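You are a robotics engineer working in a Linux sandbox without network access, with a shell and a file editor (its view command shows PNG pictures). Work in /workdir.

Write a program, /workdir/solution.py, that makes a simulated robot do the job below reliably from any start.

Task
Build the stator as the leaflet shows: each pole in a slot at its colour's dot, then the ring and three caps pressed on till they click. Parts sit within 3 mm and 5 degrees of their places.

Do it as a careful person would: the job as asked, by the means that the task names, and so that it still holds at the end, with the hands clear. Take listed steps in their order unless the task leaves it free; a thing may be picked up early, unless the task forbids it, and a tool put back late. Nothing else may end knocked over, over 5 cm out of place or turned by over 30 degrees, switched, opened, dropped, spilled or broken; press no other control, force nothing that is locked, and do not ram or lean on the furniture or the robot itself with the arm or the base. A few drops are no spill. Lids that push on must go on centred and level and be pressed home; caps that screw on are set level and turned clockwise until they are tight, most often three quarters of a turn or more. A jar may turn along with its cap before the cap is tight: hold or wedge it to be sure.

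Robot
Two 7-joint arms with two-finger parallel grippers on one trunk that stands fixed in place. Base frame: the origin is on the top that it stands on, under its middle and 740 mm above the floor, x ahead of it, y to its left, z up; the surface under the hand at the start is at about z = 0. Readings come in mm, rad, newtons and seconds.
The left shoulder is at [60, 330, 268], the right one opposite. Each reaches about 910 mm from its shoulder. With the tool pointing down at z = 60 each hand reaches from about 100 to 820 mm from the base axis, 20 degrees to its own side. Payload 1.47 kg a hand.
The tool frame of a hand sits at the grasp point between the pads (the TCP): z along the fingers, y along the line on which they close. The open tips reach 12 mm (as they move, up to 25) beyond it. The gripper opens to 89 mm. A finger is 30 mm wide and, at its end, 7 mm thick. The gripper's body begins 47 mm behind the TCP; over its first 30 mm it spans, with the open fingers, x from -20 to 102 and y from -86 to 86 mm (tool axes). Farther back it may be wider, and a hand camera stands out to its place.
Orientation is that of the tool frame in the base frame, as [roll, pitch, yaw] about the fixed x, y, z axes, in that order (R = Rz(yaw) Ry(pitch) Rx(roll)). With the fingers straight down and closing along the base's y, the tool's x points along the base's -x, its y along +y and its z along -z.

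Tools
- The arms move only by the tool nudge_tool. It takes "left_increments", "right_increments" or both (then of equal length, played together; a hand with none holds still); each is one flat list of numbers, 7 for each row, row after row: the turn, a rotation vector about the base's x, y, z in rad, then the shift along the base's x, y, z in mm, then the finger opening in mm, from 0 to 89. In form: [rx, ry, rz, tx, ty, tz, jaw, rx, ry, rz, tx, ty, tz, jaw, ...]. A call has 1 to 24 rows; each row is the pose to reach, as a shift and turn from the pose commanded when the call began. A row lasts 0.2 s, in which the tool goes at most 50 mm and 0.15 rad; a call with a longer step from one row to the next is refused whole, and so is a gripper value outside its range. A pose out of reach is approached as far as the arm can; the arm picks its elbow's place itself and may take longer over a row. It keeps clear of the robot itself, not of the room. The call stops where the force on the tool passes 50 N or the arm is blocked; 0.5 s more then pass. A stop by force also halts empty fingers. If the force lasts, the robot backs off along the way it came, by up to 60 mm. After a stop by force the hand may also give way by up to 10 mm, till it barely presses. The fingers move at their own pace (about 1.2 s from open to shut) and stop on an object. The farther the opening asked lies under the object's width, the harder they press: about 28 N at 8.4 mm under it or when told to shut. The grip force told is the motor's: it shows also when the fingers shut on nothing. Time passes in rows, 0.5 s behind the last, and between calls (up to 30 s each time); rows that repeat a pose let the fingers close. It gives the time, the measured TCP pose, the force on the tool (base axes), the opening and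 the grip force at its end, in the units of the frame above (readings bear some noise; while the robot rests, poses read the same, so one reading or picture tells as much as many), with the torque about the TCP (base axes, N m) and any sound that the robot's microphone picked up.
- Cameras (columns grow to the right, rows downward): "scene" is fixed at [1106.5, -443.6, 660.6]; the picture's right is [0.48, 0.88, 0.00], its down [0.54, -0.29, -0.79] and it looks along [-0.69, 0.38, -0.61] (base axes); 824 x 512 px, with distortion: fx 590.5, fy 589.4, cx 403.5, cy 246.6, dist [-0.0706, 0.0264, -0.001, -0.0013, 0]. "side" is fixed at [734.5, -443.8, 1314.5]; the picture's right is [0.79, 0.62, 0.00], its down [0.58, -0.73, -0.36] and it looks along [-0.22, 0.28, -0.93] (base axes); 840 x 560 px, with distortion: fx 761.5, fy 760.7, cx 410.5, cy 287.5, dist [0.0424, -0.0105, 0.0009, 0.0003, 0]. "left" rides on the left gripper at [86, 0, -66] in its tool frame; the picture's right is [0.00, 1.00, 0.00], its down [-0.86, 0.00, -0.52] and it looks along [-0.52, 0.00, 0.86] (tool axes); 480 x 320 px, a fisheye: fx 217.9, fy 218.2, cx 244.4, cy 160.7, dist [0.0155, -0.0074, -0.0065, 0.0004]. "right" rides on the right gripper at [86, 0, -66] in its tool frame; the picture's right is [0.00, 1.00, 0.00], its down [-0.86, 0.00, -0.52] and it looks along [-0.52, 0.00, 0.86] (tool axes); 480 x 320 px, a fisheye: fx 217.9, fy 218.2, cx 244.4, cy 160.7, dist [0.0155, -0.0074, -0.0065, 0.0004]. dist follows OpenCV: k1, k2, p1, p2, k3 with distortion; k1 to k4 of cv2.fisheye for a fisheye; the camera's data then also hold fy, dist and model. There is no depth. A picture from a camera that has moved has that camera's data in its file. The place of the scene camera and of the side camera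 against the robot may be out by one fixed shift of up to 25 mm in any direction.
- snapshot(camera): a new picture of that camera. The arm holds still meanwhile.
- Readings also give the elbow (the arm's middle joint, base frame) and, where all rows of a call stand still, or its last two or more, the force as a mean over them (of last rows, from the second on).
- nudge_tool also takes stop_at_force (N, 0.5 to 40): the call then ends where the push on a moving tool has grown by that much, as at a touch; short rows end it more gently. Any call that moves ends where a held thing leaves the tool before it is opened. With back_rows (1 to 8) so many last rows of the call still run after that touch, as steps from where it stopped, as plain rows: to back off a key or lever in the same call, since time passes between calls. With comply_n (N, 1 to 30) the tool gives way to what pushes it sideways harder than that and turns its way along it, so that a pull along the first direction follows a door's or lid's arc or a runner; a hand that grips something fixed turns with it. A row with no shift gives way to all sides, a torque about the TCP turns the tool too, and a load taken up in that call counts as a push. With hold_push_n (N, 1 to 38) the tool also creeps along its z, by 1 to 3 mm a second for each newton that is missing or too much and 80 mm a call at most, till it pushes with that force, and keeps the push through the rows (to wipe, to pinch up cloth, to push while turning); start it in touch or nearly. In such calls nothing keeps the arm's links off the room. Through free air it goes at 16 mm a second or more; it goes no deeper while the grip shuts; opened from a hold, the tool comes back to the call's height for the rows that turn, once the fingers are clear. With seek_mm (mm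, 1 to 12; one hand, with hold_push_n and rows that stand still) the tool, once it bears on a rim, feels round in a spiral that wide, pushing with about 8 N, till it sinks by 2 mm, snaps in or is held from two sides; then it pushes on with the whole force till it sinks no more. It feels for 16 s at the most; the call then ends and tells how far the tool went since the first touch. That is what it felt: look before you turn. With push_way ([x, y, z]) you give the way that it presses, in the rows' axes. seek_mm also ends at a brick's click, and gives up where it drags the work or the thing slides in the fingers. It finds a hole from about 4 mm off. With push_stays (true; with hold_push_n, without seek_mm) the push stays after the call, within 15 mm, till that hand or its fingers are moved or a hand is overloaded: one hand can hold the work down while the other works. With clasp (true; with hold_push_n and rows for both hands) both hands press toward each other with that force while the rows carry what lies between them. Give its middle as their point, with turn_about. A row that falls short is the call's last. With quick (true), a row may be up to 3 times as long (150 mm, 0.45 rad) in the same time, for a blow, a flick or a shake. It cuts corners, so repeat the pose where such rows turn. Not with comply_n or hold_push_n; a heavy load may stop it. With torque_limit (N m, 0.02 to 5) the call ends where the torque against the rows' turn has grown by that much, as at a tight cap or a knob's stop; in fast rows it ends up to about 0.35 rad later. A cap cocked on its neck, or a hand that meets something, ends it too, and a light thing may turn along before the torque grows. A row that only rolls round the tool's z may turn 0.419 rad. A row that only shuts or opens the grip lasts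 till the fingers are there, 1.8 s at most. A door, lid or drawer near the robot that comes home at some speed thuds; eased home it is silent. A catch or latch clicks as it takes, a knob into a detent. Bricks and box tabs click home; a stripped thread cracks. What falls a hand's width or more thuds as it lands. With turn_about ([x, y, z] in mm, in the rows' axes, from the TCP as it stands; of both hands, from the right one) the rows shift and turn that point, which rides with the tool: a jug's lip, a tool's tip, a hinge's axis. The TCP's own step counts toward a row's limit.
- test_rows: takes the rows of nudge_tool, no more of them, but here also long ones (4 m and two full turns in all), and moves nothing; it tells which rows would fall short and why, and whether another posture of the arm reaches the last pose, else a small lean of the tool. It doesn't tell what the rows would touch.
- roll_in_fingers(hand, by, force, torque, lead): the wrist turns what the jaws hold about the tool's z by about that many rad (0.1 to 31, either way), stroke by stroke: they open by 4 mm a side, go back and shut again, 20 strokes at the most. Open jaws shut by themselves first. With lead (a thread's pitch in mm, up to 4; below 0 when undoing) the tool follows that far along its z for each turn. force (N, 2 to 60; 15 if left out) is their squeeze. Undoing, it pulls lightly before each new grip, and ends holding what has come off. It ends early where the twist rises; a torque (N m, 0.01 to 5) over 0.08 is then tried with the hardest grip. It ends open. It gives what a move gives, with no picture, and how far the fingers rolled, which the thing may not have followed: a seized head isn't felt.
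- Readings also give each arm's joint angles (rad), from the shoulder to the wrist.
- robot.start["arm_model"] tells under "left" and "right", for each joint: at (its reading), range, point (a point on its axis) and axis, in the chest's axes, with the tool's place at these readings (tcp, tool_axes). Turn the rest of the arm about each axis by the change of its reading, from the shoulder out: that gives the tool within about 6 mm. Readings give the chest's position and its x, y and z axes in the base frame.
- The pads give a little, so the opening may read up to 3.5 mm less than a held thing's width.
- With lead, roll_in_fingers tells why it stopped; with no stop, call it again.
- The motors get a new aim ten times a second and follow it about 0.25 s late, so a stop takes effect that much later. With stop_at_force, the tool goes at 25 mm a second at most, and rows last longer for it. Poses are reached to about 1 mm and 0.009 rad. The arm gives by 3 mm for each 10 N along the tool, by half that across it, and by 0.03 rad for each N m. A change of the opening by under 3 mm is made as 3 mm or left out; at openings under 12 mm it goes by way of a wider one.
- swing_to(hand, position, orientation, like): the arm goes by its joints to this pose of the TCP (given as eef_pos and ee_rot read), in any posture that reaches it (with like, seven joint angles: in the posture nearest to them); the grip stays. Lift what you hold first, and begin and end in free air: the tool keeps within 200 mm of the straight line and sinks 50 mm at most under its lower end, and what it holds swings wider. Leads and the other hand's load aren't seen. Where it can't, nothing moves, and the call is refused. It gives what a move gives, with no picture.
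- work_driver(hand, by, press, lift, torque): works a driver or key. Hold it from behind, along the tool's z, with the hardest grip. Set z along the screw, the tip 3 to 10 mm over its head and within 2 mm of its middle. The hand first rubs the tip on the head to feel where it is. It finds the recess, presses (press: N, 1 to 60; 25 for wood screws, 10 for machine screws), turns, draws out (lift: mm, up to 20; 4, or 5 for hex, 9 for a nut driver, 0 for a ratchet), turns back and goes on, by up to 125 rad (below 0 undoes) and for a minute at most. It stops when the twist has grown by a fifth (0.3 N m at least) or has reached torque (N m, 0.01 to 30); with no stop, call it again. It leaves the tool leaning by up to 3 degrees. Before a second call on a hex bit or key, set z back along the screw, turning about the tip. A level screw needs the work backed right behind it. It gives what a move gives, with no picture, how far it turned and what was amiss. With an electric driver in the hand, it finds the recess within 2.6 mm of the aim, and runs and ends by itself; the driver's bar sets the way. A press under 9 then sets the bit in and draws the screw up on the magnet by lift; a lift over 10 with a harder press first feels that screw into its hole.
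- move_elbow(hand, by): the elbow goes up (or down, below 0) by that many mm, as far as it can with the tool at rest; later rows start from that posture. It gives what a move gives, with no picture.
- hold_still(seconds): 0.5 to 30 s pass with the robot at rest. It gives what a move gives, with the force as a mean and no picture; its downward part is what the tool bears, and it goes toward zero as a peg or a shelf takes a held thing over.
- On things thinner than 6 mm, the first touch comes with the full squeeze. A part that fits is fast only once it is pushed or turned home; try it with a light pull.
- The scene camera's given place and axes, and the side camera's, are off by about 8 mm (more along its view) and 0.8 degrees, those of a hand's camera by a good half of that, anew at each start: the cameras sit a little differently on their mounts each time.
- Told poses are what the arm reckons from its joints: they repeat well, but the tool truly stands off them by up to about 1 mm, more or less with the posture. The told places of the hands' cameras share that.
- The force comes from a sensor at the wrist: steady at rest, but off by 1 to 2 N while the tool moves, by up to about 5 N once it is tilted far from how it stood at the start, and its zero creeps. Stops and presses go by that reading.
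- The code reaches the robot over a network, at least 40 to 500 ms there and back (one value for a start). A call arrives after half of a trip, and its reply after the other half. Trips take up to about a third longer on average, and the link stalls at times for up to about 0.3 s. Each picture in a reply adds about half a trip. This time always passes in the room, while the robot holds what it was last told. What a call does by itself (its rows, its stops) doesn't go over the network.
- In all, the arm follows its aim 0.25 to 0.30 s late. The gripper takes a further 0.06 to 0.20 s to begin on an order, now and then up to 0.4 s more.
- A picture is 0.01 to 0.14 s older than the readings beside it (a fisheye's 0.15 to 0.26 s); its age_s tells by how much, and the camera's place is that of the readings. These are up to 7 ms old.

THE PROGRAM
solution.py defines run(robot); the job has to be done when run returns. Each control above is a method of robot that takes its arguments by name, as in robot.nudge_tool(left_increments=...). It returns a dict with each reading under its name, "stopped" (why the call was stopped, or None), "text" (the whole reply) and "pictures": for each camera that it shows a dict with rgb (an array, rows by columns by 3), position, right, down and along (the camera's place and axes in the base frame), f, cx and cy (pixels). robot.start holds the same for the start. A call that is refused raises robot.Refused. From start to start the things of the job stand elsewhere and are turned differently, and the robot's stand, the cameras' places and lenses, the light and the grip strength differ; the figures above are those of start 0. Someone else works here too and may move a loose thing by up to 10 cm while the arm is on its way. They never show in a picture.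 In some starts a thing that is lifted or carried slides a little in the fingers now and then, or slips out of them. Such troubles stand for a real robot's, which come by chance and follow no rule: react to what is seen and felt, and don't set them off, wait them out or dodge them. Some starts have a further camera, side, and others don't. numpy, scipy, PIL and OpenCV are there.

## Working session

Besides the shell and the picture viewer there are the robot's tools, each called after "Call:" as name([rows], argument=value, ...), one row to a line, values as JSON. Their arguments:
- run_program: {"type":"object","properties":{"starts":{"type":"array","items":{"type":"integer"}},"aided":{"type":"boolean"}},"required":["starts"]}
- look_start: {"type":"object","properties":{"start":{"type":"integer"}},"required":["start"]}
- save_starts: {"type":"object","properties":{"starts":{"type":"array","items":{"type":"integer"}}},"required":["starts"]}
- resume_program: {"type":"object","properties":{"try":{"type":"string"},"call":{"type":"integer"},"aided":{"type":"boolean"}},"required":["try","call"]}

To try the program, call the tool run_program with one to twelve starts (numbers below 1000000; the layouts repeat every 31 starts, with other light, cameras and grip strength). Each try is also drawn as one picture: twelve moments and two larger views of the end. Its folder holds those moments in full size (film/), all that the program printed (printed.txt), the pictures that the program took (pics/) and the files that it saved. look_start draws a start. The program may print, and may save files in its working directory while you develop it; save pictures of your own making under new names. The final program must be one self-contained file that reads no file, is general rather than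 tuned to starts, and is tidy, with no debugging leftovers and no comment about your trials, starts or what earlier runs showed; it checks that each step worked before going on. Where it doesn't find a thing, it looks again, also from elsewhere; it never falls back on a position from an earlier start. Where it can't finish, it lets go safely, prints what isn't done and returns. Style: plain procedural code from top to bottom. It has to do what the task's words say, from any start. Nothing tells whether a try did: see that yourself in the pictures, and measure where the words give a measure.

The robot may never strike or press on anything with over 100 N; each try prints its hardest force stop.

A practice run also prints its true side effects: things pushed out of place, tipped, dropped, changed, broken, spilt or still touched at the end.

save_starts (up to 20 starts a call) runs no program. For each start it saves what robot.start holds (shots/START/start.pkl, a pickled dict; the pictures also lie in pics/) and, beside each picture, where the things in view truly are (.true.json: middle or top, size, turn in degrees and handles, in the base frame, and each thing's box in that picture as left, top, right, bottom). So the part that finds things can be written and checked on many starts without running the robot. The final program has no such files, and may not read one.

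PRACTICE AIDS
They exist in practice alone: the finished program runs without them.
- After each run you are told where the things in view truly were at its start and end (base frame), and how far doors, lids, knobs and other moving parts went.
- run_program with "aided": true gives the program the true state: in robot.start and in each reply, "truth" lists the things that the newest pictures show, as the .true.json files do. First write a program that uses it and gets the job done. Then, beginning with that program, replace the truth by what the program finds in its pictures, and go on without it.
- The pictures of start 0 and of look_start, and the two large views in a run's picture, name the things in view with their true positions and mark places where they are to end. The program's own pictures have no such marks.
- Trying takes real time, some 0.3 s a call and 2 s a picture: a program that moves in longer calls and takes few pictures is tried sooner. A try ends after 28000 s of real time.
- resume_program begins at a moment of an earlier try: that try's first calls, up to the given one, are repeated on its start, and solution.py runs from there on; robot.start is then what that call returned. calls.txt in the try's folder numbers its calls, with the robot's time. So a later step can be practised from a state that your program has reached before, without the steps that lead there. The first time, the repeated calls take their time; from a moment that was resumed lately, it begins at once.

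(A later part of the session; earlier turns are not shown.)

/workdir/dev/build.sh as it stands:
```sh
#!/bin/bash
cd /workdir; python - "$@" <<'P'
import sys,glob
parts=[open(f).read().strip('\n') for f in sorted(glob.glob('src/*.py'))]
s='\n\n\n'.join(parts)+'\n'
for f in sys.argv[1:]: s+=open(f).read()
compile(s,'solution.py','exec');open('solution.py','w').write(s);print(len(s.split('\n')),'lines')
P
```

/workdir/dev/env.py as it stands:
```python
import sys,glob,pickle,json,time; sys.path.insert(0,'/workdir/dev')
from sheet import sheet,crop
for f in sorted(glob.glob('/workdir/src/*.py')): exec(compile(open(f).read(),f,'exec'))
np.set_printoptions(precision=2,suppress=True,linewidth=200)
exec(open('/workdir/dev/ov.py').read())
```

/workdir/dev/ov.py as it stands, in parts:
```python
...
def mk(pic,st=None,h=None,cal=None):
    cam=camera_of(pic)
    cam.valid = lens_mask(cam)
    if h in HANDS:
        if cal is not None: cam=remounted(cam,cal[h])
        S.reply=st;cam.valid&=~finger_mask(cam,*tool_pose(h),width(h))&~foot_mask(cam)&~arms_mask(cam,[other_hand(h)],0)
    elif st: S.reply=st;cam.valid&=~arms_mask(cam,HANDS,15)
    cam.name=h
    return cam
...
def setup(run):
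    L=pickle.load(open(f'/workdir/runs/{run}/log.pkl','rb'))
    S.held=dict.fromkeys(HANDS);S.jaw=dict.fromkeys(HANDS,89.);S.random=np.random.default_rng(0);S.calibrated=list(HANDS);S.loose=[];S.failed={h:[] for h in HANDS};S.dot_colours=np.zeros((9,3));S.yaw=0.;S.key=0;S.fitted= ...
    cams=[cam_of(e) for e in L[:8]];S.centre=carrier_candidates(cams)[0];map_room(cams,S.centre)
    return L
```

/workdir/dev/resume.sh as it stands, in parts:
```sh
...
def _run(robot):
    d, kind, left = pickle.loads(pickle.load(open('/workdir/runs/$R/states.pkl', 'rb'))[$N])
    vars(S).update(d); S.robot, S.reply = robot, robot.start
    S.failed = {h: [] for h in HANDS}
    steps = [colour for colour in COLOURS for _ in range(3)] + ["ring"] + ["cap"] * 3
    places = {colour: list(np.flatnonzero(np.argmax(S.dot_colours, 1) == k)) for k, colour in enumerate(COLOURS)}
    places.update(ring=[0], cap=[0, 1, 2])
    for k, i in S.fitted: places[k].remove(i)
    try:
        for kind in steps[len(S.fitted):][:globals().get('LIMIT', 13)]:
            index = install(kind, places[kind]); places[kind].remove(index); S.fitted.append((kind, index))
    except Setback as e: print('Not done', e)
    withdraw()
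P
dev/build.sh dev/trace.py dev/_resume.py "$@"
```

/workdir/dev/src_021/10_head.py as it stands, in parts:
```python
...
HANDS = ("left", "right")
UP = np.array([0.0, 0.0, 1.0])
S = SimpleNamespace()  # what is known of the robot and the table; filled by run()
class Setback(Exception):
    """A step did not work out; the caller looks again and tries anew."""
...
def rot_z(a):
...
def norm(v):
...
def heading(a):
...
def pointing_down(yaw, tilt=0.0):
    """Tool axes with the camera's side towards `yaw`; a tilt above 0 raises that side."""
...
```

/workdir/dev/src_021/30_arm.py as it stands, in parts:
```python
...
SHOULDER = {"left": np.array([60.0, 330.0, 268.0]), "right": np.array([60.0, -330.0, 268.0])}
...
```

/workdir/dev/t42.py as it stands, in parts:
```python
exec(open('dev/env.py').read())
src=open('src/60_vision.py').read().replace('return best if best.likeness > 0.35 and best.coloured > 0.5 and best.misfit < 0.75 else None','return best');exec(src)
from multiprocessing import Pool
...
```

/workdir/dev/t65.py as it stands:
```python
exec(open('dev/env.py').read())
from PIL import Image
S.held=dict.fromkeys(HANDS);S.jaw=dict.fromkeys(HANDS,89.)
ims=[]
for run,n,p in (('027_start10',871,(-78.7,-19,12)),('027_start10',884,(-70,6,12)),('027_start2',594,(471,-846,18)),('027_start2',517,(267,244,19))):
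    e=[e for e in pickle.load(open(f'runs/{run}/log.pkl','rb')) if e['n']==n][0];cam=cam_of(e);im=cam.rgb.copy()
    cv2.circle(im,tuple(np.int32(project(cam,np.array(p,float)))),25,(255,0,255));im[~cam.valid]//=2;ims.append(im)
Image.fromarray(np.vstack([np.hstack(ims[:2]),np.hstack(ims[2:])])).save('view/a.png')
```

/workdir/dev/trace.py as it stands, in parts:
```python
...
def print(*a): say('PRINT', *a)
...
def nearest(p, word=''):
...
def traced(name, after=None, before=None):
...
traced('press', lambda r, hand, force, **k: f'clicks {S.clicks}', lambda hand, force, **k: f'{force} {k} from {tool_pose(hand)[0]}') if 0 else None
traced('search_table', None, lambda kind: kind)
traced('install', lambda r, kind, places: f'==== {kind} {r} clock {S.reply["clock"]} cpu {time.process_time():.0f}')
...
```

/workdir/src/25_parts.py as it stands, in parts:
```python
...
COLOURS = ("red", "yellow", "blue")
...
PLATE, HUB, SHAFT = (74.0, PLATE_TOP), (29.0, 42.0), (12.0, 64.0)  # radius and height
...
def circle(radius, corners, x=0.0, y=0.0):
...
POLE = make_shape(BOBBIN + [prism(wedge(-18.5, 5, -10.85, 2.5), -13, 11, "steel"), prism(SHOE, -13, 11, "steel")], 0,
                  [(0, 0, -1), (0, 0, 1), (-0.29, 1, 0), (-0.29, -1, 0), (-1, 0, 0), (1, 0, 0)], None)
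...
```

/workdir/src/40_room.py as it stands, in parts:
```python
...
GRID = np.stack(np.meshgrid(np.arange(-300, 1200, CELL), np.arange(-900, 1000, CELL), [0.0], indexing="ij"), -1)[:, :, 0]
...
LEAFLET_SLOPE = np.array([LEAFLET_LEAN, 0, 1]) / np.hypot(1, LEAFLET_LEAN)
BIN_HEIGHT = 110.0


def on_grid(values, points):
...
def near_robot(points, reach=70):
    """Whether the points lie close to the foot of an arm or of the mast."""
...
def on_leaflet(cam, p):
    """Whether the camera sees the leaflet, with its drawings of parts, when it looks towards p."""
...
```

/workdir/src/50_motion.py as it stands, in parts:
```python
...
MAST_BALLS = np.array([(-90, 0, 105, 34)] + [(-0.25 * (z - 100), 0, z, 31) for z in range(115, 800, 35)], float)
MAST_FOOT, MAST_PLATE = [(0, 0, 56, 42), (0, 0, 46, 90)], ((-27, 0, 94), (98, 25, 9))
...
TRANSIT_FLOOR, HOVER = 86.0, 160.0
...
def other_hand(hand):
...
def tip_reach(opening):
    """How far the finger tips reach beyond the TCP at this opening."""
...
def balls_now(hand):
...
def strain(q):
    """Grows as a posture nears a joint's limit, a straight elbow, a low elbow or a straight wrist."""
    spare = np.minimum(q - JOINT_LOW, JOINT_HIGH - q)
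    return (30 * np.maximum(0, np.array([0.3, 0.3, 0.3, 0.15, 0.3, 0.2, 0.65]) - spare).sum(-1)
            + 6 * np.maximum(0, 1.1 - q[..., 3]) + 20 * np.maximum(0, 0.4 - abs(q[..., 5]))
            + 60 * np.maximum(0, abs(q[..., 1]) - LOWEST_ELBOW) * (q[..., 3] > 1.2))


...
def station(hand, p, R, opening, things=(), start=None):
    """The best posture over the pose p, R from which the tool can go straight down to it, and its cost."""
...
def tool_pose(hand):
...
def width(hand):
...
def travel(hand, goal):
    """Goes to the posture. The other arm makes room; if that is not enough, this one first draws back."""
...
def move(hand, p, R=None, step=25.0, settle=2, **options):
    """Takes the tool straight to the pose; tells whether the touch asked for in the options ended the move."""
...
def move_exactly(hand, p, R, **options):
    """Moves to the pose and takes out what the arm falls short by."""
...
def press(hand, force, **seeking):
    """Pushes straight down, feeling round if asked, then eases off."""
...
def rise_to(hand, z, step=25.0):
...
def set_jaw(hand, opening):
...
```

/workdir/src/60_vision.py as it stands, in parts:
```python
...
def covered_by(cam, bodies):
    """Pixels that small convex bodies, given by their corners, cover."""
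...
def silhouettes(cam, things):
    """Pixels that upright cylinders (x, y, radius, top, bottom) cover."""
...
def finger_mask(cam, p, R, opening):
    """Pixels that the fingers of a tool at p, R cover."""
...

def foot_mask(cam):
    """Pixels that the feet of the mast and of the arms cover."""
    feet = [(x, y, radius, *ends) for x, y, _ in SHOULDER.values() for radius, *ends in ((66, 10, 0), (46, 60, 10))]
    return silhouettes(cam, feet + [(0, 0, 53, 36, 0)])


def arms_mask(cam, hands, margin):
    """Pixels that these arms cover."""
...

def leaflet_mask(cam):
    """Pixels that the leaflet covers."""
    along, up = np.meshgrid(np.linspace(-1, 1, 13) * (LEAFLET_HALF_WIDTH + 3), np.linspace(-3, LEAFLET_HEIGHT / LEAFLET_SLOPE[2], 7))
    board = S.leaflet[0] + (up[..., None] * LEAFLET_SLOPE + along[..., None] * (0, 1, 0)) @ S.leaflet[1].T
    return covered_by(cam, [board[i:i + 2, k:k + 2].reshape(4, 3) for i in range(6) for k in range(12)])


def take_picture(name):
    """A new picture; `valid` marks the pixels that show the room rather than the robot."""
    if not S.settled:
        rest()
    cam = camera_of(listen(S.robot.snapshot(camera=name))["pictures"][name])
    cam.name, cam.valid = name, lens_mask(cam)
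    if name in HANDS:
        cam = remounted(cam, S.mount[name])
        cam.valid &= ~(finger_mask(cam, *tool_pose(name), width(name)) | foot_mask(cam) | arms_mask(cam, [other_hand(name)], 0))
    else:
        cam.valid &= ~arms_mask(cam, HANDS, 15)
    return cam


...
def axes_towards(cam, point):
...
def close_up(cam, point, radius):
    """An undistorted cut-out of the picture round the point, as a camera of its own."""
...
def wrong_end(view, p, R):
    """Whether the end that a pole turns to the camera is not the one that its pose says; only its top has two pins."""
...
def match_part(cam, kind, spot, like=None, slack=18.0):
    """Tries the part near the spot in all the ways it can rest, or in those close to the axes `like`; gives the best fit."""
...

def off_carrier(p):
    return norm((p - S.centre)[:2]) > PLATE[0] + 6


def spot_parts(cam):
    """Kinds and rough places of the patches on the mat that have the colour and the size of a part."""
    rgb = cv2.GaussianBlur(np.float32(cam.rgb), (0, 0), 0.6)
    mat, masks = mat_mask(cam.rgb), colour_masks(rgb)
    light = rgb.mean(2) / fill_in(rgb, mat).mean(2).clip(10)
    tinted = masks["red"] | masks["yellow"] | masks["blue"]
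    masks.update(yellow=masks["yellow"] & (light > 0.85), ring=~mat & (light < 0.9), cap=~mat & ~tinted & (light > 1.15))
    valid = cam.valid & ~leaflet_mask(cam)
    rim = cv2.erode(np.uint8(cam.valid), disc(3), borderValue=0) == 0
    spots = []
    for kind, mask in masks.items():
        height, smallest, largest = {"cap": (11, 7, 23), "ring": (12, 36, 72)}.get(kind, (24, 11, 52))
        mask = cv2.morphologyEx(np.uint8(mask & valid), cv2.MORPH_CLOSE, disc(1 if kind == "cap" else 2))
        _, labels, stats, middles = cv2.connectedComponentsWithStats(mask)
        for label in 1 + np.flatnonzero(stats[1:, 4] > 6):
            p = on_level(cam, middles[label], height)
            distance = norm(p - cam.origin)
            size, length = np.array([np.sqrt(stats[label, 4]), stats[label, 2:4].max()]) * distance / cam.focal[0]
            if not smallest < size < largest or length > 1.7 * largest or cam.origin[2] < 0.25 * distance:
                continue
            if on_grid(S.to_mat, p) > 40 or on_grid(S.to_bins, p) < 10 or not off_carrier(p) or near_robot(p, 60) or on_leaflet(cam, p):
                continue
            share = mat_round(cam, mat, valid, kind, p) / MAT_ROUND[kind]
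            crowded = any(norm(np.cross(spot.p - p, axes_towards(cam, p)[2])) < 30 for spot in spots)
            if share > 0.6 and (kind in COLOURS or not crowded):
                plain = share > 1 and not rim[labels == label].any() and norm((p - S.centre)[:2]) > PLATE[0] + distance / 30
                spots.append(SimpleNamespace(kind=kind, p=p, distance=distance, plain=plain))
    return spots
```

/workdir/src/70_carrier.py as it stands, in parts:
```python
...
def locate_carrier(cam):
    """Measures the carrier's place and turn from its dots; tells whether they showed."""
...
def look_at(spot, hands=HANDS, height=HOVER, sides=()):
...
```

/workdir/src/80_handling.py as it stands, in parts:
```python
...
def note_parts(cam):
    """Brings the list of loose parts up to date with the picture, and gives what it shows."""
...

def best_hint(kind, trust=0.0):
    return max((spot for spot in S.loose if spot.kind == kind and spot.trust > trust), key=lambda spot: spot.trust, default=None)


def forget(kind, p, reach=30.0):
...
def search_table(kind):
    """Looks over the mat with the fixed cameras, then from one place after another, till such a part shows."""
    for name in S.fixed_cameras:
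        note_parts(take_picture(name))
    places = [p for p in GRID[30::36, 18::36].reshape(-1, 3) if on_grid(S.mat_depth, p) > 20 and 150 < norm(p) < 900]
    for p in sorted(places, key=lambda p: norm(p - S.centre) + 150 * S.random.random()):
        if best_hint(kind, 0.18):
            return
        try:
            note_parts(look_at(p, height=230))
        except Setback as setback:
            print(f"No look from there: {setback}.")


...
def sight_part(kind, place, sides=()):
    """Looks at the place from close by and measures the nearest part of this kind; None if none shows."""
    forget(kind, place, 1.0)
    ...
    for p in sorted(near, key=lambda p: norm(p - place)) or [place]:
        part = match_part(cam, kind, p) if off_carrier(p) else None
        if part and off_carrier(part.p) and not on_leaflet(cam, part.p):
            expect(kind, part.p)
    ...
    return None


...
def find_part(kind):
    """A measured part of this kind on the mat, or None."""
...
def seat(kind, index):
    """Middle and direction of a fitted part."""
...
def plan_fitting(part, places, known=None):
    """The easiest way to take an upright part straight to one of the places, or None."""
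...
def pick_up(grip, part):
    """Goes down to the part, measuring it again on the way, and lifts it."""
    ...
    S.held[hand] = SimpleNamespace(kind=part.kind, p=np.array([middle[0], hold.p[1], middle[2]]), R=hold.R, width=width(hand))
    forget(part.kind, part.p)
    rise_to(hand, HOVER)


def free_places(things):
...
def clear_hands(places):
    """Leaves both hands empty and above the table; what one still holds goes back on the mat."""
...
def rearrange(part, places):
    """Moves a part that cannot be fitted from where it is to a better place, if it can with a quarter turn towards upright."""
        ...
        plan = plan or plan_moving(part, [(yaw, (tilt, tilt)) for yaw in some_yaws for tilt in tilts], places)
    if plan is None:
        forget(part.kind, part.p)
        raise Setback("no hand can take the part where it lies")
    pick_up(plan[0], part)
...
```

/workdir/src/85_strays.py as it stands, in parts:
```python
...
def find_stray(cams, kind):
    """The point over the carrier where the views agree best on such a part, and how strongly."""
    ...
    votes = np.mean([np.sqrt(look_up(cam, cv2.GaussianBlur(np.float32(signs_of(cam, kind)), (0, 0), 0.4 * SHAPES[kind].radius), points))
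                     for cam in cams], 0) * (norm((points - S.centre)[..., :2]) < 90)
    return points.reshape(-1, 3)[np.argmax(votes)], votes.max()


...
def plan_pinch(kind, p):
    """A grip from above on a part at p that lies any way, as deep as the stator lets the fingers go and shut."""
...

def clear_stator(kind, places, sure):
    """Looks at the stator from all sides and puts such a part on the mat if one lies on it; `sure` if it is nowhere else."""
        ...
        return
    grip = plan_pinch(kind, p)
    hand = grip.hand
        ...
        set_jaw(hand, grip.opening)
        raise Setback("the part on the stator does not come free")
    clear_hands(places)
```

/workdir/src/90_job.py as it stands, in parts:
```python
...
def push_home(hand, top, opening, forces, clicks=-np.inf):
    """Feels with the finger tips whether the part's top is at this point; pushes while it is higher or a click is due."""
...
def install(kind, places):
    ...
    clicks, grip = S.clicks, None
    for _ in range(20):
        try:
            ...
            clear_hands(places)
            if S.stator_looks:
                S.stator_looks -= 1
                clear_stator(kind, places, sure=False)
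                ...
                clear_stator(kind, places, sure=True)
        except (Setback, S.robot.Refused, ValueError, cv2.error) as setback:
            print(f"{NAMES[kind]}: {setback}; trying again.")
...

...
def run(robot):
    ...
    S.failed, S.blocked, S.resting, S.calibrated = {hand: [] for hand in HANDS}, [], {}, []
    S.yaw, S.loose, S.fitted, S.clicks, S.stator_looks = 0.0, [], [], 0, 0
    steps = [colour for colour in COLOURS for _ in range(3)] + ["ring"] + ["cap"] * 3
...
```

```bash
cd /workdir; cat > dev/sub.py <<'E'
def _f(f): return '/workdir/src/'+f if '/' not in f else f
def sub(f,a,b):
    f=_f(f);s=open(f).read();assert s.count(a)>=1,(f,a);open(f,'w').write(s.replace(a,b))
def swap(f,a,b,new):
    f=_f(f);s=open(f).read();i=s.index(a);j=s.index(b,i+1) if b else len(s);open(f,'w').write(s[:i]+new+s[j:])
E
python - <<'E'
exec(open('dev/sub.py').read())
swap('src/60_vision.py','def foot_mask(cam):','def leaflet_mask(cam):','''def balls_mask(cam, balls, margin=0):
    return covered_by(cam, [ball[:3] + circle(ball[3] + margin, 10) @ axes_towards(cam, ball[:3])[:2] for ball in balls])


def stand_mask(cam):
    """Pixels that the mast and the feet of the arms cover."""
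    feet = [(x, y, radius, *ends) for x, y, _ in SHOULDER.values() for radius, *ends in ((66, 10, 0), (46, 60, 10))]
    plate = MAST_PLATE[0] + MAST_PLATE[1] * np.stack(np.meshgrid(*[(-1, 1)] * 3), -1).reshape(-1, 3)
    return (silhouettes(cam, feet + [(0, 0, 53, 36, 0), (0, 0, 35, 90, 0), (*MAST_BALLS[0, :2], 42, 115, 85)])
            | covered_by(cam, [plate]) | balls_mask(cam, MAST_BALLS[MAST_BALLS[:, 2] < cam.origin[2] - 50]))


''')
sub('src/60_vision.py','''        cam.valid &= ~(finger_mask(cam, *tool_pose(name), width(name)) | foot_mask(cam) | arms_mask(cam, [other_hand(name)], 0))
    else:
        cam.valid &= ~arms_mask(cam, HANDS, 15)
''','''        cam.valid &= ~(finger_mask(cam, *tool_pose(name), width(name)) | balls_mask(cam, balls_now(other_hand(name))))
    else:
        cam.valid &= ~balls_mask(cam, np.vstack([balls_now(hand) for hand in HANDS]), 15)
    cam.valid &= ~stand_mask(cam)
''')
sub('src/60_vision.py','''def off_carrier(p):
    return norm((p - S.centre)[:2]) > PLATE[0] + 6
''','''def on_workplace(p):
    """Whether the point lies on the mat round the carrier, and not in a bin or on another bench."""
    return (PLATE[0] + 6 < norm((p - S.centre)[:2]) < WORKPLACE and not near_robot(p, 60)
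            and on_grid(S.to_mat, p) < 40 and on_grid(S.to_bins, p) > 10)
''')
sub('src/60_vision.py','''            if on_grid(S.to_mat, p) > 40 or on_grid(S.to_bins, p) < 10 or not off_carrier(p) or near_robot(p, 60) or on_leaflet(cam, p):''','''            if not on_workplace(p) or on_leaflet(cam, p):''')
sub('src/40_room.py','BIN_HEIGHT = 110.0','BIN_HEIGHT = 110.0\nWORKPLACE = 680.0  # what lies farther than this from the carrier belongs to other jobs')
sub('src/50_motion.py','''    """Grows as a posture nears a joint's limit, a straight elbow, a low elbow or a straight wrist."""''','''    """Grows as a posture nears a joint's limit, a straight, folded or low elbow, or a straight wrist."""''')
sub('src/50_motion.py','''            + 6 * np.maximum(0, 1.1 - q[..., 3]) + 20''','''            + 6 * np.maximum(0, 1.1 - q[..., 3]) + 25 * np.maximum(0, q[..., 3] - 2.6) + 20''')
sub('src/80_handling.py','''    places = [p for p in GRID[30::36, 18::36].reshape(-1, 3) if on_grid(S.mat_depth, p) > 20 and 150 < norm(p) < 900]''',
'''    places = [p for p in GRID[30::36, 18::36].reshape(-1, 3) if on_workplace(p) and on_grid(S.mat_depth, p) > 20 and 150 < norm(p) < 900]''')
sub('src/80_handling.py','''def best_hint(kind, trust=0.0):
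    return max((spot for spot in S.loose if spot.kind == kind and spot.trust > trust), key=lambda spot: spot.trust, default=None)
''','''def failures(kind, p, reach=30.0):
    """How many attempts to take such a part from this place have come to nothing."""
    return sum(norm((p - place)[..., :2]) < reach for other, place in S.in_vain if other == kind)


def best_hint(kind, trust=0.0):
    return max((spot for spot in S.loose if spot.kind == kind and spot.trust > trust and failures(kind, spot.p) < 3),
               key=lambda spot: spot.trust, default=None)
''')
sub('src/80_handling.py','''        part = match_part(cam, kind, p) if off_carrier(p) else None
        if part and off_carrier(part.p) and not on_leaflet(cam, part.p):''','''        part = match_part(cam, kind, p) if on_workplace(p) and failures(kind, p) < 3 else None
        if part and on_workplace(part.p) and not on_leaflet(cam, part.p):''')
sub('src/80_handling.py','''    forget(part.kind, part.p)
    rise_to(hand, HOVER)
''','''    forget(part.kind, part.p)
    S.in_vain.pop()
    rise_to(hand, HOVER)
''')
sub('src/80_handling.py','''    if plan is None:
        forget(part.kind, part.p)
        raise''','''    if plan is None:
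        raise''')

sub('src/85_strays.py','''                     for cam in cams], 0) * (norm((points - S.centre)[..., :2]) < 90)
''','''                     for cam in cams], 0) * (norm((points - S.centre)[..., :2]) < 90) * 0.87 ** failures(kind, points, 15)
''')
swap('src/85_strays.py','def clear_stator(','    grip = plan_pinch(kind, p)','''def look_for_stray(kind, sure):
    """Looks at the stator from all sides and gives the place of such a part on it, if any; `sure` if it is nowhere else."""
    cams = []
    for yaw in np.radians(np.arange(0, 360, 90)) + S.random.random():
        try:
            cams.append(look_at(S.centre, S.calibrated, sides=(yaw,)))
        except Setback as setback:
            print(f"No look from that side: {setback}.")
            continue
        locate_carrier(cams[-1])
        note_parts(cams[-1])
    if len(cams) < 2:
        raise Setback("the stator cannot be seen")
    p, votes = find_stray(cams, kind)
    return p if votes > (0.15 if sure else {"ring": 0.65, "cap": 0.55}.get(kind, 0.38)) else None


def finish_fallen_pole(kind, index):
    """Pushes home a pole that has fallen into its slot; its pins then show whether it sits right."""
    middle, angle = seat(kind, index)
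    options = [(*station(hand, middle + 44 * UP, R, 0), hand, R)
               for hand in S.calibrated for R in (pointing_down(angle + side * np.pi / 2) for side in (-1, 1))]
    q, cost, hand, R = min(options, key=lambda option: option[1])
    if not np.isfinite(cost):
        raise Setback("no hand reaches the slot")
    travel(hand, q)
    locate_carrier(take_picture(hand))
    middle, angle = seat(kind, index)
    top = middle - 5 * heading(angle) + 17.1 * UP
    set_jaw(hand, 0)
    move_exactly(hand, top + 60 * UP, R)
    if move(hand, S.aim[hand][0] - (56 - tip_reach(0)) * UP, step=3, stop_at_force=6):
        press(hand, 15)
    push_home(hand, top, 0, (15, 28))
    set_jaw(hand, 60)
    cam = take_picture(hand)
    locate_carrier(cam)
    middle, angle = seat(kind, index)
    if wrong_end(close_up(cam, middle, POLE.radius + 5), middle, rot_z(angle)):
        S.stator_looks = 3
        raise Setback("the pole does not sit in its slot")


def take_off_stator(kind, p, places):
    """Pinches the part that lies at p on the stator and puts it on the mat."""
''')
sub('src/85_strays.py','''        raise Setback("the part on the stator does not come free")
    clear_hands(places)''','''        raise Setback("the part on the stator does not come free")
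    S.in_vain.pop()
    clear_hands(places)


def recover(kind, places):
    """Deals with a part that may have fallen on the stator; gives its place if it could be fitted where it fell."""
    sure, S.stator_looks = not S.stator_looks, max(S.stator_looks - 1, 0)
    if sure:  # what would not be taken from the mat gets another chance after this
        S.in_vain = [(other, place) for other, place in S.in_vain if not on_workplace(place)]
    p, slot = look_for_stray(kind, sure), None
    if p is not None:
        if kind in COLOURS and p[2] > 40 and failures(kind, p, 15) % 2 == 0:
            slot = next((index for index in places if norm((p - seat(kind, index)[0])[:2]) < 13), None)
        S.in_vain.append((kind, p))
        if slot is None:
            take_off_stator(kind, p, places)
        else:
            finish_fallen_pole(kind, slot)
    S.stator_looks = 0
    return slot''')
swap('src/90_job.py','            if S.stator_looks:\n','        except (Setback, S.robot.Refused','''            part = None if S.stator_looks else find_part(kind)
            if part is None:
                index = recover(kind, places)
                if index is not None:
                    return index
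                continue
            S.in_vain.append((kind, part.p))  # until the part is in the fingers
            grip = plan_fitting(part, places) if part.R[2, 2] > 0.7 else None
            if grip:
                pick_up(grip, part)
                {"ring": fit_ring, "cap": fit_cap}.get(kind, fit_pole)(grip)
                return grip.index
            rearrange(part, places)
''')
sub('src/90_job.py','    for _ in range(20):','    for _ in range(30):')
sub('src/90_job.py','S.yaw, S.loose, S.fitted, S.clicks, S.stator_looks = 0.0, [], [], 0, 0','S.yaw, S.loose, S.in_vain, S.fitted, S.clicks, S.stator_looks = 0.0, [], [], [], 0, 0')
sub('dev/ov.py','''~foot_mask(cam)&~arms_mask(cam,[other_hand(h)],0)''','''~stand_mask(cam)&~balls_mask(cam,balls_now(other_hand(h)))''')
sub('dev/ov.py','''~arms_mask(cam,HANDS,15)''','''~balls_mask(cam,np.vstack([balls_now(h) for h in HANDS]),15)&~stand_mask(cam)''')
sub('dev/ov.py','S.blocked=[]','S.blocked=[];S.in_vain=[]')
sub('dev/resume.sh',"    S.failed = {h: [] for h in HANDS}\n","""    S.failed = {h: [] for h in HANDS}; S.in_vain = []
    S.aim, S.settled = {h: tool_pose(h) for h in HANDS}, False
    S.jaw = {h: float(round(width(h))) if width(h) > 5 else 0.0 for h in HANDS}; S.stator_looks = ${LOOKS:-0}
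""")
sub('dev/resume.sh',"globals().get('LIMIT', 13)","${LIMIT:-13}")
sub('dev/trace.py',"traced('search_table'","traced('wrong_end', lambda r, *a: r) if 0 else None\ntraced('finish_fallen_pole', lambda r, kind, index: 'ok ' + nearest(seat(kind, index)[0], kind), lambda kind, index: index)\ntraced('search_table'")
E
grep -n "off_carrier\|arms_mask\|foot_mask\|clear_stator" src/*.py dev/trace.py; python dev/t65.py; LOOKS=3 LIMIT=1 dev/resume.sh 027_start14 122
```

```text
1956 lines
```

View /workdir/view/a.png

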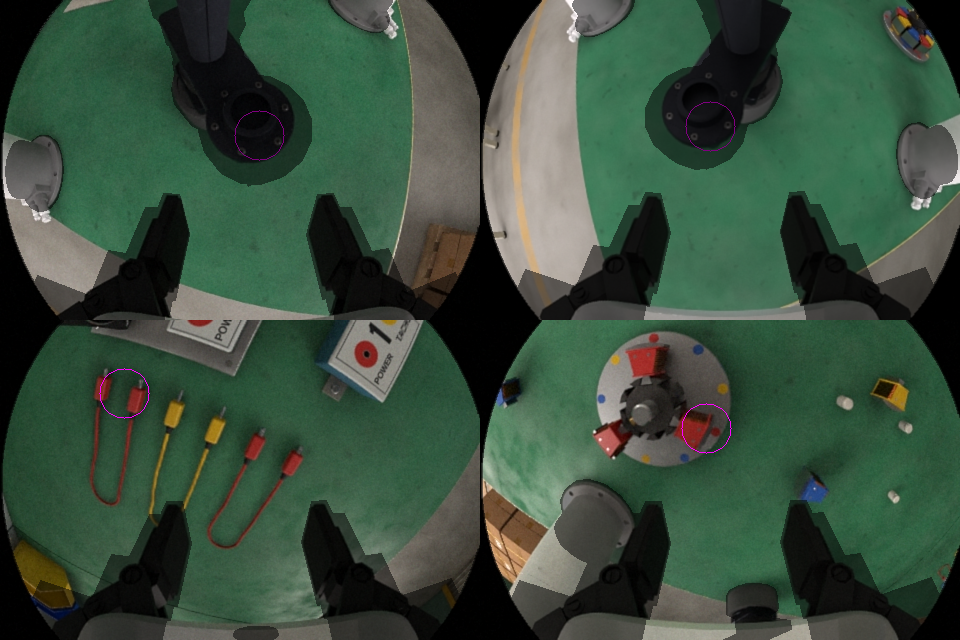

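Call:
resume_program(try="027_start14", call=148, aided=true)

```text
start 14: the program ran to its end; ended at 405 s after 98 calls; force stops 0; side effects: none; picture: runs/028_start14/film.png
truly, at the start (base frame, mm): stator carrier middle [261.0, 224.0, 32.0], turned 4.0 degrees; red stator pole middle [213.0, 349.0, 19.0], turned -108.0 degrees; yellow stator pole middle [328.0, 82.0, 19.0], turned 78.0 degrees; blue stator pole middle [324.0, 418.0, 19.0], turned -106.0 degrees; red stator pole middle [419.0, 139.0, 19.0], turned -146.0 degrees; yellow stator pole middle [488.0, 201.0, 19.0], turned 6.0 degrees; blue stator pole middle [210.0, 44.0, 19.0], turned -43.0 degrees; red stator pole middle [279.0, 526.0, 19.0], turned -57.0 degrees; yellow stator pole middle [449.0, 278.0, 19.0], turned 165.0 degrees; blue stator pole middle [384.0, 80.0, 19.0], turned 5.0 degrees; connection ring middle [468.0, 416.0, 14.0], turned -81.0 degrees; masking cap middle [404.0, -47.0, 9.0], turned -23.0 degrees; masking cap middle [420.0, -104.0, 9.0], turned -144.0 degrees; masking cap middle [472.0, 80.0, 9.0], turned 10.0 degrees; stator leaflet middle [653.0, 269.0, 133.0], turned -98.0 degrees
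truly, at the end (base frame, mm): stator carrier middle [261.0, 224.0, 32.0], turned 4.0 degrees; red stator pole middle [264.0, 183.0, 31.0], turned -85.0 degrees; yellow stator pole middle [328.0, 82.0, 19.0], turned 78.0 degrees; blue stator pole middle [324.0, 418.0, 19.0], turned -106.0 degrees; red stator pole middle [224.0, 243.0, 31.0], turned 154.0 degrees; yellow stator pole middle [488.0, 201.0, 19.0], turned 6.0 degrees; blue stator pole middle [210.0, 44.0, 19.0], turned -43.0 degrees; red stator pole middle [279.0, 526.0, 19.0], turned -57.0 degrees; yellow stator pole middle [449.0, 278.0, 19.0], turned 165.0 degrees; blue stator pole middle [384.0, 80.0, 19.0], turned 5.0 degrees; connection ring middle [468.0, 416.0, 14.0], turned -81.0 degrees; masking cap middle [404.0, -47.0, 9.0], turned -23.0 degrees; masking cap middle [420.0, -104.0, 9.0], turned -144.0 degrees; masking cap middle [472.0, 80.0, 9.0], turned 10.0 degrees; stator leaflet middle [653.0, 269.0, 133.0], turned -98.0 degrees
calls 98 pics 14 cpu 12 1 prints;   95 install -> ==== red 4 clock 399.5 cpu 12
```

```bash
cd /workdir; cut -c1-210 runs/028_start14/trace.txt | grep -v locate_ | head -24
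```

```text
  19 find_stray -> red [300.9 251.8  55. ] votes 0.67 views 4 red [298, 249, 46]y34t17
  19 finish_fallen_pole 1
  26    . nudge {'hold_push_n': 15} [294.3 247.3  91.2] [-0.1, -3.2, 14.6] 0.0 273.1  []
  30 PRINT red pole: the part's top is 17 mm off its height; trying again.
  48 find_stray -> red [301.1 251.6  59. ] votes 0.59 views 4 red [297, 249, 46]y34t12
  48 plan_pinch -> right cost 1.6 [301.1 251.6  68. ] open 68
  56 set_down right [160. 100.   0.] cost 6.1
  68 match_part -> red [163.9  93.1  19. ] y116.8 up1.0 mis0.11 mk0.0 li0.98 red [164, 93, 19]y116t0
  68 pick_up right cost 4.6 index 4 tilt 0>0 [ 0.   1.1 37.5]
  72 match_part -> red [163.6  93.5  19. ] y116.1 up1.0 mis0.13 mk0.0 li1.07 red [164, 93, 19]y116t0
  74 match_part -> red [163.2  92.8  19. ] y116.1 up1.0 mis0.19 mk0.0 li1.07 red [164, 93, 19]y116t0
  78 pick_up -> held [-0.2  1.1 37.9] w23.5 clock 373.0
  88    . nudge {'hold_push_n': 8, 'seek_mm': 2} [222.2 242.2  69.1] [-0.4, -0.5, 1.4] 23.5 389.0  it sank and bears again, ['the right : [0.1, -1.1, -22.1]']
  95 install -> ==== red 4 clock 399.5 cpu 12
```

```bash
cd /workdir; python - <<'E'
exec(open('dev/sub.py').read())
swap('85_strays.py','def finish_fallen_pole(','def take_off_stator','''def finish_fallen_pole(kind, index):
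    """Works a pole that has fallen into its slot down grip by grip, as it jams when pushed; its pins show whether it sits right."""
    middle, angle = seat(kind, index)
    options = [(*station(hand, middle + 44 * UP, R, 48), hand, R)
               for hand in S.calibrated for R in (pointing_down(angle + side * np.pi / 2) for side in (-1, 1))]
    q, cost, hand, R = min(options, key=lambda option: option[1])
    if not np.isfinite(cost):
        raise Setback("no hand reaches the slot")
    travel(hand, q)
    locate_carrier(take_picture(hand))
    middle, angle = seat(kind, index)
    top = middle + 17.1 * UP
    set_jaw(hand, 48)
    move_exactly(hand, top + 2.5 * heading(angle) + 60 * UP, R)
    over = S.aim[hand][0] - (55 - tip_reach(24)) * UP
    for _ in range(5):
        if move(hand, over, step=4, stop_at_force=4):
            raise Setback("the fingers met something on the way down")
        set_jaw(hand, 19)
        if width(hand) < 21.5:
            break
        move(hand, over - 7 * UP, step=2, stop_at_force=10)
        set_jaw(hand, 38)
    push_home(hand, top - 2.5 * heading(angle), 0, (15, 28))
    set_jaw(hand, 60)
    cam = take_picture(hand)
    locate_carrier(cam)
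    middle, angle = seat(kind, index)
    if wrong_end(close_up(cam, middle, POLE.radius + 5), middle, rot_z(angle)):
        S.stator_looks = 3
        raise Setback("the pole does not sit in its slot")


''')
sub('dev/trace.py',"traced('wrong_end', lambda r, *a: r) if 0 else None\n","traced('set_jaw', lambda r, h, o: f'{o} {width(h)} {tool_pose(h)[0]} {S.reply[h + \"_contact_force\"]}') if globals().get('JAW') else None\n")
E
echo "traced('set_jaw', lambda r, h, o: f'{o} {width(h)} {tool_pose(h)[0]} {S.reply[h + \"_contact_force\"]}')" > dev/jaw.py; LOOKS=3 LIMIT=1 dev/resume.sh 027_start14 122 dev/jaw.py
```

```text
1964 lines
```

Call:
resume_program(try="027_start14", call=148, aided=true)

```text
start 14: the program ran to its end; ended at 428 s after 117 calls; force stops 0; side effects: none; picture: runs/029_start14/film.png
truly, at the start (base frame, mm): stator carrier middle [261.0, 224.0, 32.0], turned 4.0 degrees; red stator pole middle [213.0, 349.0, 19.0], turned -108.0 degrees; yellow stator pole middle [328.0, 82.0, 19.0], turned 78.0 degrees; blue stator pole middle [324.0, 418.0, 19.0], turned -106.0 degrees; red stator pole middle [419.0, 139.0, 19.0], turned -146.0 degrees; yellow stator pole middle [488.0, 201.0, 19.0], turned 6.0 degrees; blue stator pole middle [210.0, 44.0, 19.0], turned -43.0 degrees; red stator pole middle [279.0, 526.0, 19.0], turned -57.0 degrees; yellow stator pole middle [449.0, 278.0, 19.0], turned 165.0 degrees; blue stator pole middle [384.0, 80.0, 19.0], turned 5.0 degrees; connection ring middle [468.0, 416.0, 14.0], turned -81.0 degrees; masking cap middle [404.0, -47.0, 9.0], turned -23.0 degrees; masking cap middle [420.0, -104.0, 9.0], turned -144.0 degrees; masking cap middle [472.0, 80.0, 9.0], turned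 10.0 degrees; stator leaflet middle [653.0, 269.0, 133.0], turned -98.0 degrees
truly, at the end (base frame, mm): stator carrier middle [262.0, 225.0, 32.0], turned 4.0 degrees; red stator pole middle [265.0, 183.0, 31.0], turned -86.0 degrees; yellow stator pole middle [328.0, 82.0, 19.0], turned 78.0 degrees; blue stator pole middle [324.0, 418.0, 19.0], turned -106.0 degrees; red stator pole middle [225.0, 244.0, 31.0], turned 153.0 degrees; yellow stator pole middle [488.0, 201.0, 19.0], turned 6.0 degrees; blue stator pole middle [210.0, 44.0, 19.0], turned -43.0 degrees; red stator pole middle [279.0, 526.0, 19.0], turned -57.0 degrees; yellow stator pole middle [449.0, 278.0, 19.0], turned 165.0 degrees; blue stator pole middle [384.0, 80.0, 19.0], turned 5.0 degrees; connection ring middle [468.0, 416.0, 14.0], turned -81.0 degrees; masking cap middle [404.0, -47.0, 9.0], turned -23.0 degrees; masking cap middle [420.0, -104.0, 9.0], turned -144.0 degrees; masking cap middle [472.0, 80.0, 9.0], turned 10.0 degrees; stator leaflet middle [653.0, 269.0, 133.0], turned -98.0 degrees
calls 117 pics 14 cpu 11 1 prints;  114 install -> ==== red 4 clock 423.4 cpu 12
```

```bash
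cd /workdir; cut -c1-170 runs/029_start14/trace.txt | grep -v locate_ | head -30
```

```text
  19 find_stray -> red [301.1 251.5  55. ] votes 0.68 views 4 red [298, 249, 46]y34t17
  19 finish_fallen_pole 1
  23 set_jaw -> 48 47.5 [295.8 246.8 160. ] [0.0, -0.3, 0.2]
  26 set_jaw -> 19 34.0 [299.1 249.1  79. ] [0.7, -0.2, 2.9]
  28 set_jaw -> 38 38.3 [299.1 249.   78.9] [0.0, -0.2, 0.0]
  30 set_jaw -> 19 34.0 [298.4 249.1  79.4] [1.2, 0.3, 2.9]
  32 set_jaw -> 38 38.1 [298.4 249.1  79.3] [0.0, -0.4, 0.1]
  34 set_jaw -> 19 34.0 [298.5 249.1  79.4] [0.6, -0.7, 3.1]
  36 set_jaw -> 38 38.1 [298.4 249.   79.3] [0.0, -0.3, -0.1]
  38 set_jaw -> 19 34.0 [298.3 249.4  79.1] [0.8, -0.4, 3.0]
  40 set_jaw -> 38 38.1 [298.2 249.4  79. ] [0.0, -0.1, 0.2]
  42 set_jaw -> 19 34.0 [298.3 249.3  78.9] [-0.4, -1.1, 3.2]
  44 set_jaw -> 38 38.1 [298.3 249.3  78.8] [-0.3, -0.2, -0.1]
  46 set_jaw -> 0 0.0 [298.8 250.2  91.7] [-1.0, -1.0, 5.9]
  49 PRINT red pole: the part's top is 9 mm off its height; trying again.
  51 set_jaw -> 70 69.9 [294.1 246.4 159.8] [-0.3, 0.1, -0.1]
  67 find_stray -> red [299.6 250.2  51. ] votes 0.59 views 4 red [297, 248, 38]y34t7
  67 plan_pinch -> right cost 1.6 [299.6 250.2  69. ] open 68
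  68 set_jaw -> 68 66.7 [282.6 179.5 159.8] [-0.1, -0.2, 0.4]
  74 set_jaw -> 0 34.8 [299.3 250.   69. ] [-0.1, 0.9, 0.6]
  76 set_down right [300.   0.   0.] cost 6.0
  81 set_jaw -> 58.8 58.3 [300.3  -0.3  51.2] [0.0, -0.1, 0.2]
  83 set_jaw -> 70 70.5 [300.   -1.1 159.3] [0.1, 0.0, 0.3]
  86 match_part -> red [301.   -2.4  19. ] y101.4 up1.0 mis0.08 mk0.0 li1.00 red [301, -2, 19]y101t0
  86 pick_up right cost 3.0 index 4 tilt 0>0 [ 0.   1.1 37.5]
  87 set_jaw -> 60 59.7 [300.2  -0.  160.5] [0.1, -0.1, 0.3]
  90 match_part -> red [300.7  -2.2  19. ] y101.0 up1.0 mis0.13 mk0.0 li1.05 red [301, -2, 19]y101t0
  92 match_part -> red [300.   -2.3  19. ] y100.6 up1.0 mis0.21 mk0.0 li1.06 red [301, -2, 19]y101t0
  95 set_jaw -> 0 23.5 [299.9  -1.2  56.8] [-0.4, 0.3, 0.5]
  96 pick_up -> held [-0.1  1.1 37.7] w23.5 clock 395.4
```

```bash
cd /workdir; python dev/calls.py 029_start14 24 48 | cut -c1-200
```

```text
24 nudge r {} [298.2 248.9 107.7] yaw-56.5 tilt [ 0.2 -0.1] [0.2, 0.1, 0.4] 0.0 47.5   
25 nudge r {'stop': 4} [298.2 248.8  79.6] yaw-56.5 tilt [ 0.1 -0.2] [-0.2, -1.0, 3.3] 0.03 48.1   
26 nudge r {} [299.1 249.1  79. ] yaw-56.5 tilt [ 0.1 -0. ] [0.7, -0.2, 2.9] 0.03 34.0   
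27 nudge r {'stop': 10} [299.1 249.1  79. ] yaw-56.4 tilt [ 0.1 -0.2] [-0.3, -0.3, 1.9] 0.02 34.0 ght hand): the force on t  
28 nudge r {} [299.1 249.   78.9] yaw-56.4 tilt [ 0.1 -0.2] [0.0, -0.2, 0.0] 0.0 38.3   
29 nudge r {'stop': 4} [298.  249.4  78.5] yaw-56.4 tilt [ 0.1 -0.2] [0.2, -0.2, 1.0] 0.0 38.3   
30 nudge r {} [298.4 249.1  79.4] yaw-56.4 tilt [0.2 0. ] [1.2, 0.3, 2.9] 0.01 34.0   
31 nudge r {'stop': 10} [298.5 249.2  79.4] yaw-56.4 tilt [ 0.1 -0.2] [0.3, -0.3, 1.7] 0.0 34.0 ght hand): the force on t  
32 nudge r {} [298.4 249.1  79.3] yaw-56.4 tilt [ 0.1 -0.2] [0.0, -0.4, 0.1] 0.0 38.1   
33 nudge r {'stop': 4} [298.3 249.1  78.4] yaw-56.4 tilt [ 0.1 -0.2] [0.1, -0.1, 0.7] 0.0 38.1   
34 nudge r {} [298.5 249.1  79.4] yaw-56.4 tilt [ 0.3 -0. ] [0.6, -0.7, 3.1] 0.01 34.0   
35 nudge r {'stop': 10} [298.4 249.1  79.4] yaw-56.4 tilt [ 0.2 -0.2] [-0.1, -1.0, 1.5] 0.01 34.0 ght hand): the force on t  
36 nudge r {} [298.4 249.   79.3] yaw-56.4 tilt [ 0.2 -0.2] [0.0, -0.3, -0.1] 0.0 38.1   
37 nudge r {'stop': 4} [298.5 249.5  78.2] yaw-56.4 tilt [ 0.2 -0.1] [0.1, -0.2, 1.5] 0.0 38.3   
38 nudge r {} [298.3 249.4  79.1] yaw-56.4 tilt [0.4 0. ] [0.8, -0.4, 3.0] 0.01 34.0   
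39 nudge r {'stop': 10} [298.3 249.4  79.2] yaw-56.3 tilt [ 0.2 -0.1] [-0.1, -0.7, 1.7] 0.02 34.0 ght hand): the force on t  
40 nudge r {} [298.2 249.4  79. ] yaw-56.3 tilt [ 0.2 -0.2] [0.0, -0.1, 0.2] 0.01 38.1   
41 nudge r {'stop': 4} [298.1 249.2  78.4] yaw-56.3 tilt [ 0.2 -0.2] [-0.1, -0.1, 0.8] 0.0 38.1   
42 nudge r {} [298.3 249.3  78.9] yaw-56.3 tilt [ 0.3 -0.1] [-0.4, -1.1, 3.2] 0.01 34.0   
43 nudge r {'stop': 10} [298.4 249.3  79. ] yaw-56.3 tilt [ 0.2 -0.2] [-0.5, -0.6, 1.4] 0.0 34.0 ght hand): the force on t  
44 nudge r {} [298.3 249.3  78.8] yaw-56.3 tilt [ 0.2 -0.2] [-0.3, -0.2, -0.1] -0.01 38.1   
45 nudge r {} [298.3 250.1  88.6] yaw-56.3 tilt [ 0.3 -0.1] [0.2, -0.2, -0.1] -0.01 38.1   
46 nudge r {} [298.8 250.2  91.7] yaw-56.3 tilt [ 0.3 -0.1] [-1.0, -1.0, 5.9] -0.01 0.0   
47 nudge r {'stop': 6} [293.5 246.3  85.7] yaw-56.3 tilt [ 0.2 -0.2] [-0.3, -0.2, 0.1] -0.01 0.0   
48 nudge r {'stop': 6} [294.1 246.7  83.3] yaw-56.3 tilt [ 0.2 -0.2] [-0.1, 0.2, 0.7] 0.0 0.0 ght hand): the force on t  
```

```bash
cd /workdir; ls; wc -l src/*.py; cat dev/build.sh; cat dev/resume.sh
```

```text
dev
pics
runs
shots
solution.py
src
start0
view
   68 src/10_head.py
   58 src/20_camera.py
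   76 src/25_parts.py
   48 src/30_arm.py
  112 src/40_room.py
  336 src/50_motion.py
  286 src/60_vision.py
  166 src/70_carrier.py
  315 src/80_handling.py
  150 src/85_strays.py
  254 src/90_job.py
 1869 total
#!/bin/bash
cd /workdir; python - "$@" <<'P'
import sys,glob
parts=[open(f).read().strip('\n') for f in sorted(glob.glob('src/*.py'))]
s='\n\n\n'.join(parts)+'\n'
for f in sys.argv[1:]: s+=open(f).read()
compile(s,'solution.py','exec');open('solution.py','w').write(s);print(len(s.split('\n')),'lines')
P
#!/bin/bash
# usage: resume.sh RUN CALL [extra files]
cd /workdir; R=$1; N=$2; shift; shift
cat > dev/_resume.py <<P

def _run(robot):
    d, kind, left = pickle.loads(pickle.load(open('/workdir/runs/$R/states.pkl', 'rb'))[$N])
    vars(S).update(d); S.robot, S.reply = robot, robot.start
    S.failed = {h: [] for h in HANDS}; S.in_vain = []
    S.aim, S.settled = {h: tool_pose(h) for h in HANDS}, False
    S.jaw = {h: float(round(width(h))) if width(h) > 5 else 0.0 for h in HANDS}; S.stator_looks = ${LOOKS:-0}
    steps = [colour for colour in COLOURS for _ in range(3)] + ["ring"] + ["cap"] * 3
    places = {colour: list(np.flatnonzero(np.argmax(S.dot_colours, 1) == k)) for k, colour in enumerate(COLOURS)}
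    places.update(ring=[0], cap=[0, 1, 2])
    for k, i in S.fitted: places[k].remove(i)
    try:
        for kind in steps[len(S.fitted):][:${LIMIT:-13}]:
            index = install(kind, places[kind]); places[kind].remove(index); S.fitted.append((kind, index))
    except Setback as e: print('Not done', e)
    withdraw()
P
dev/build.sh dev/trace.py dev/_resume.py "$@"
```

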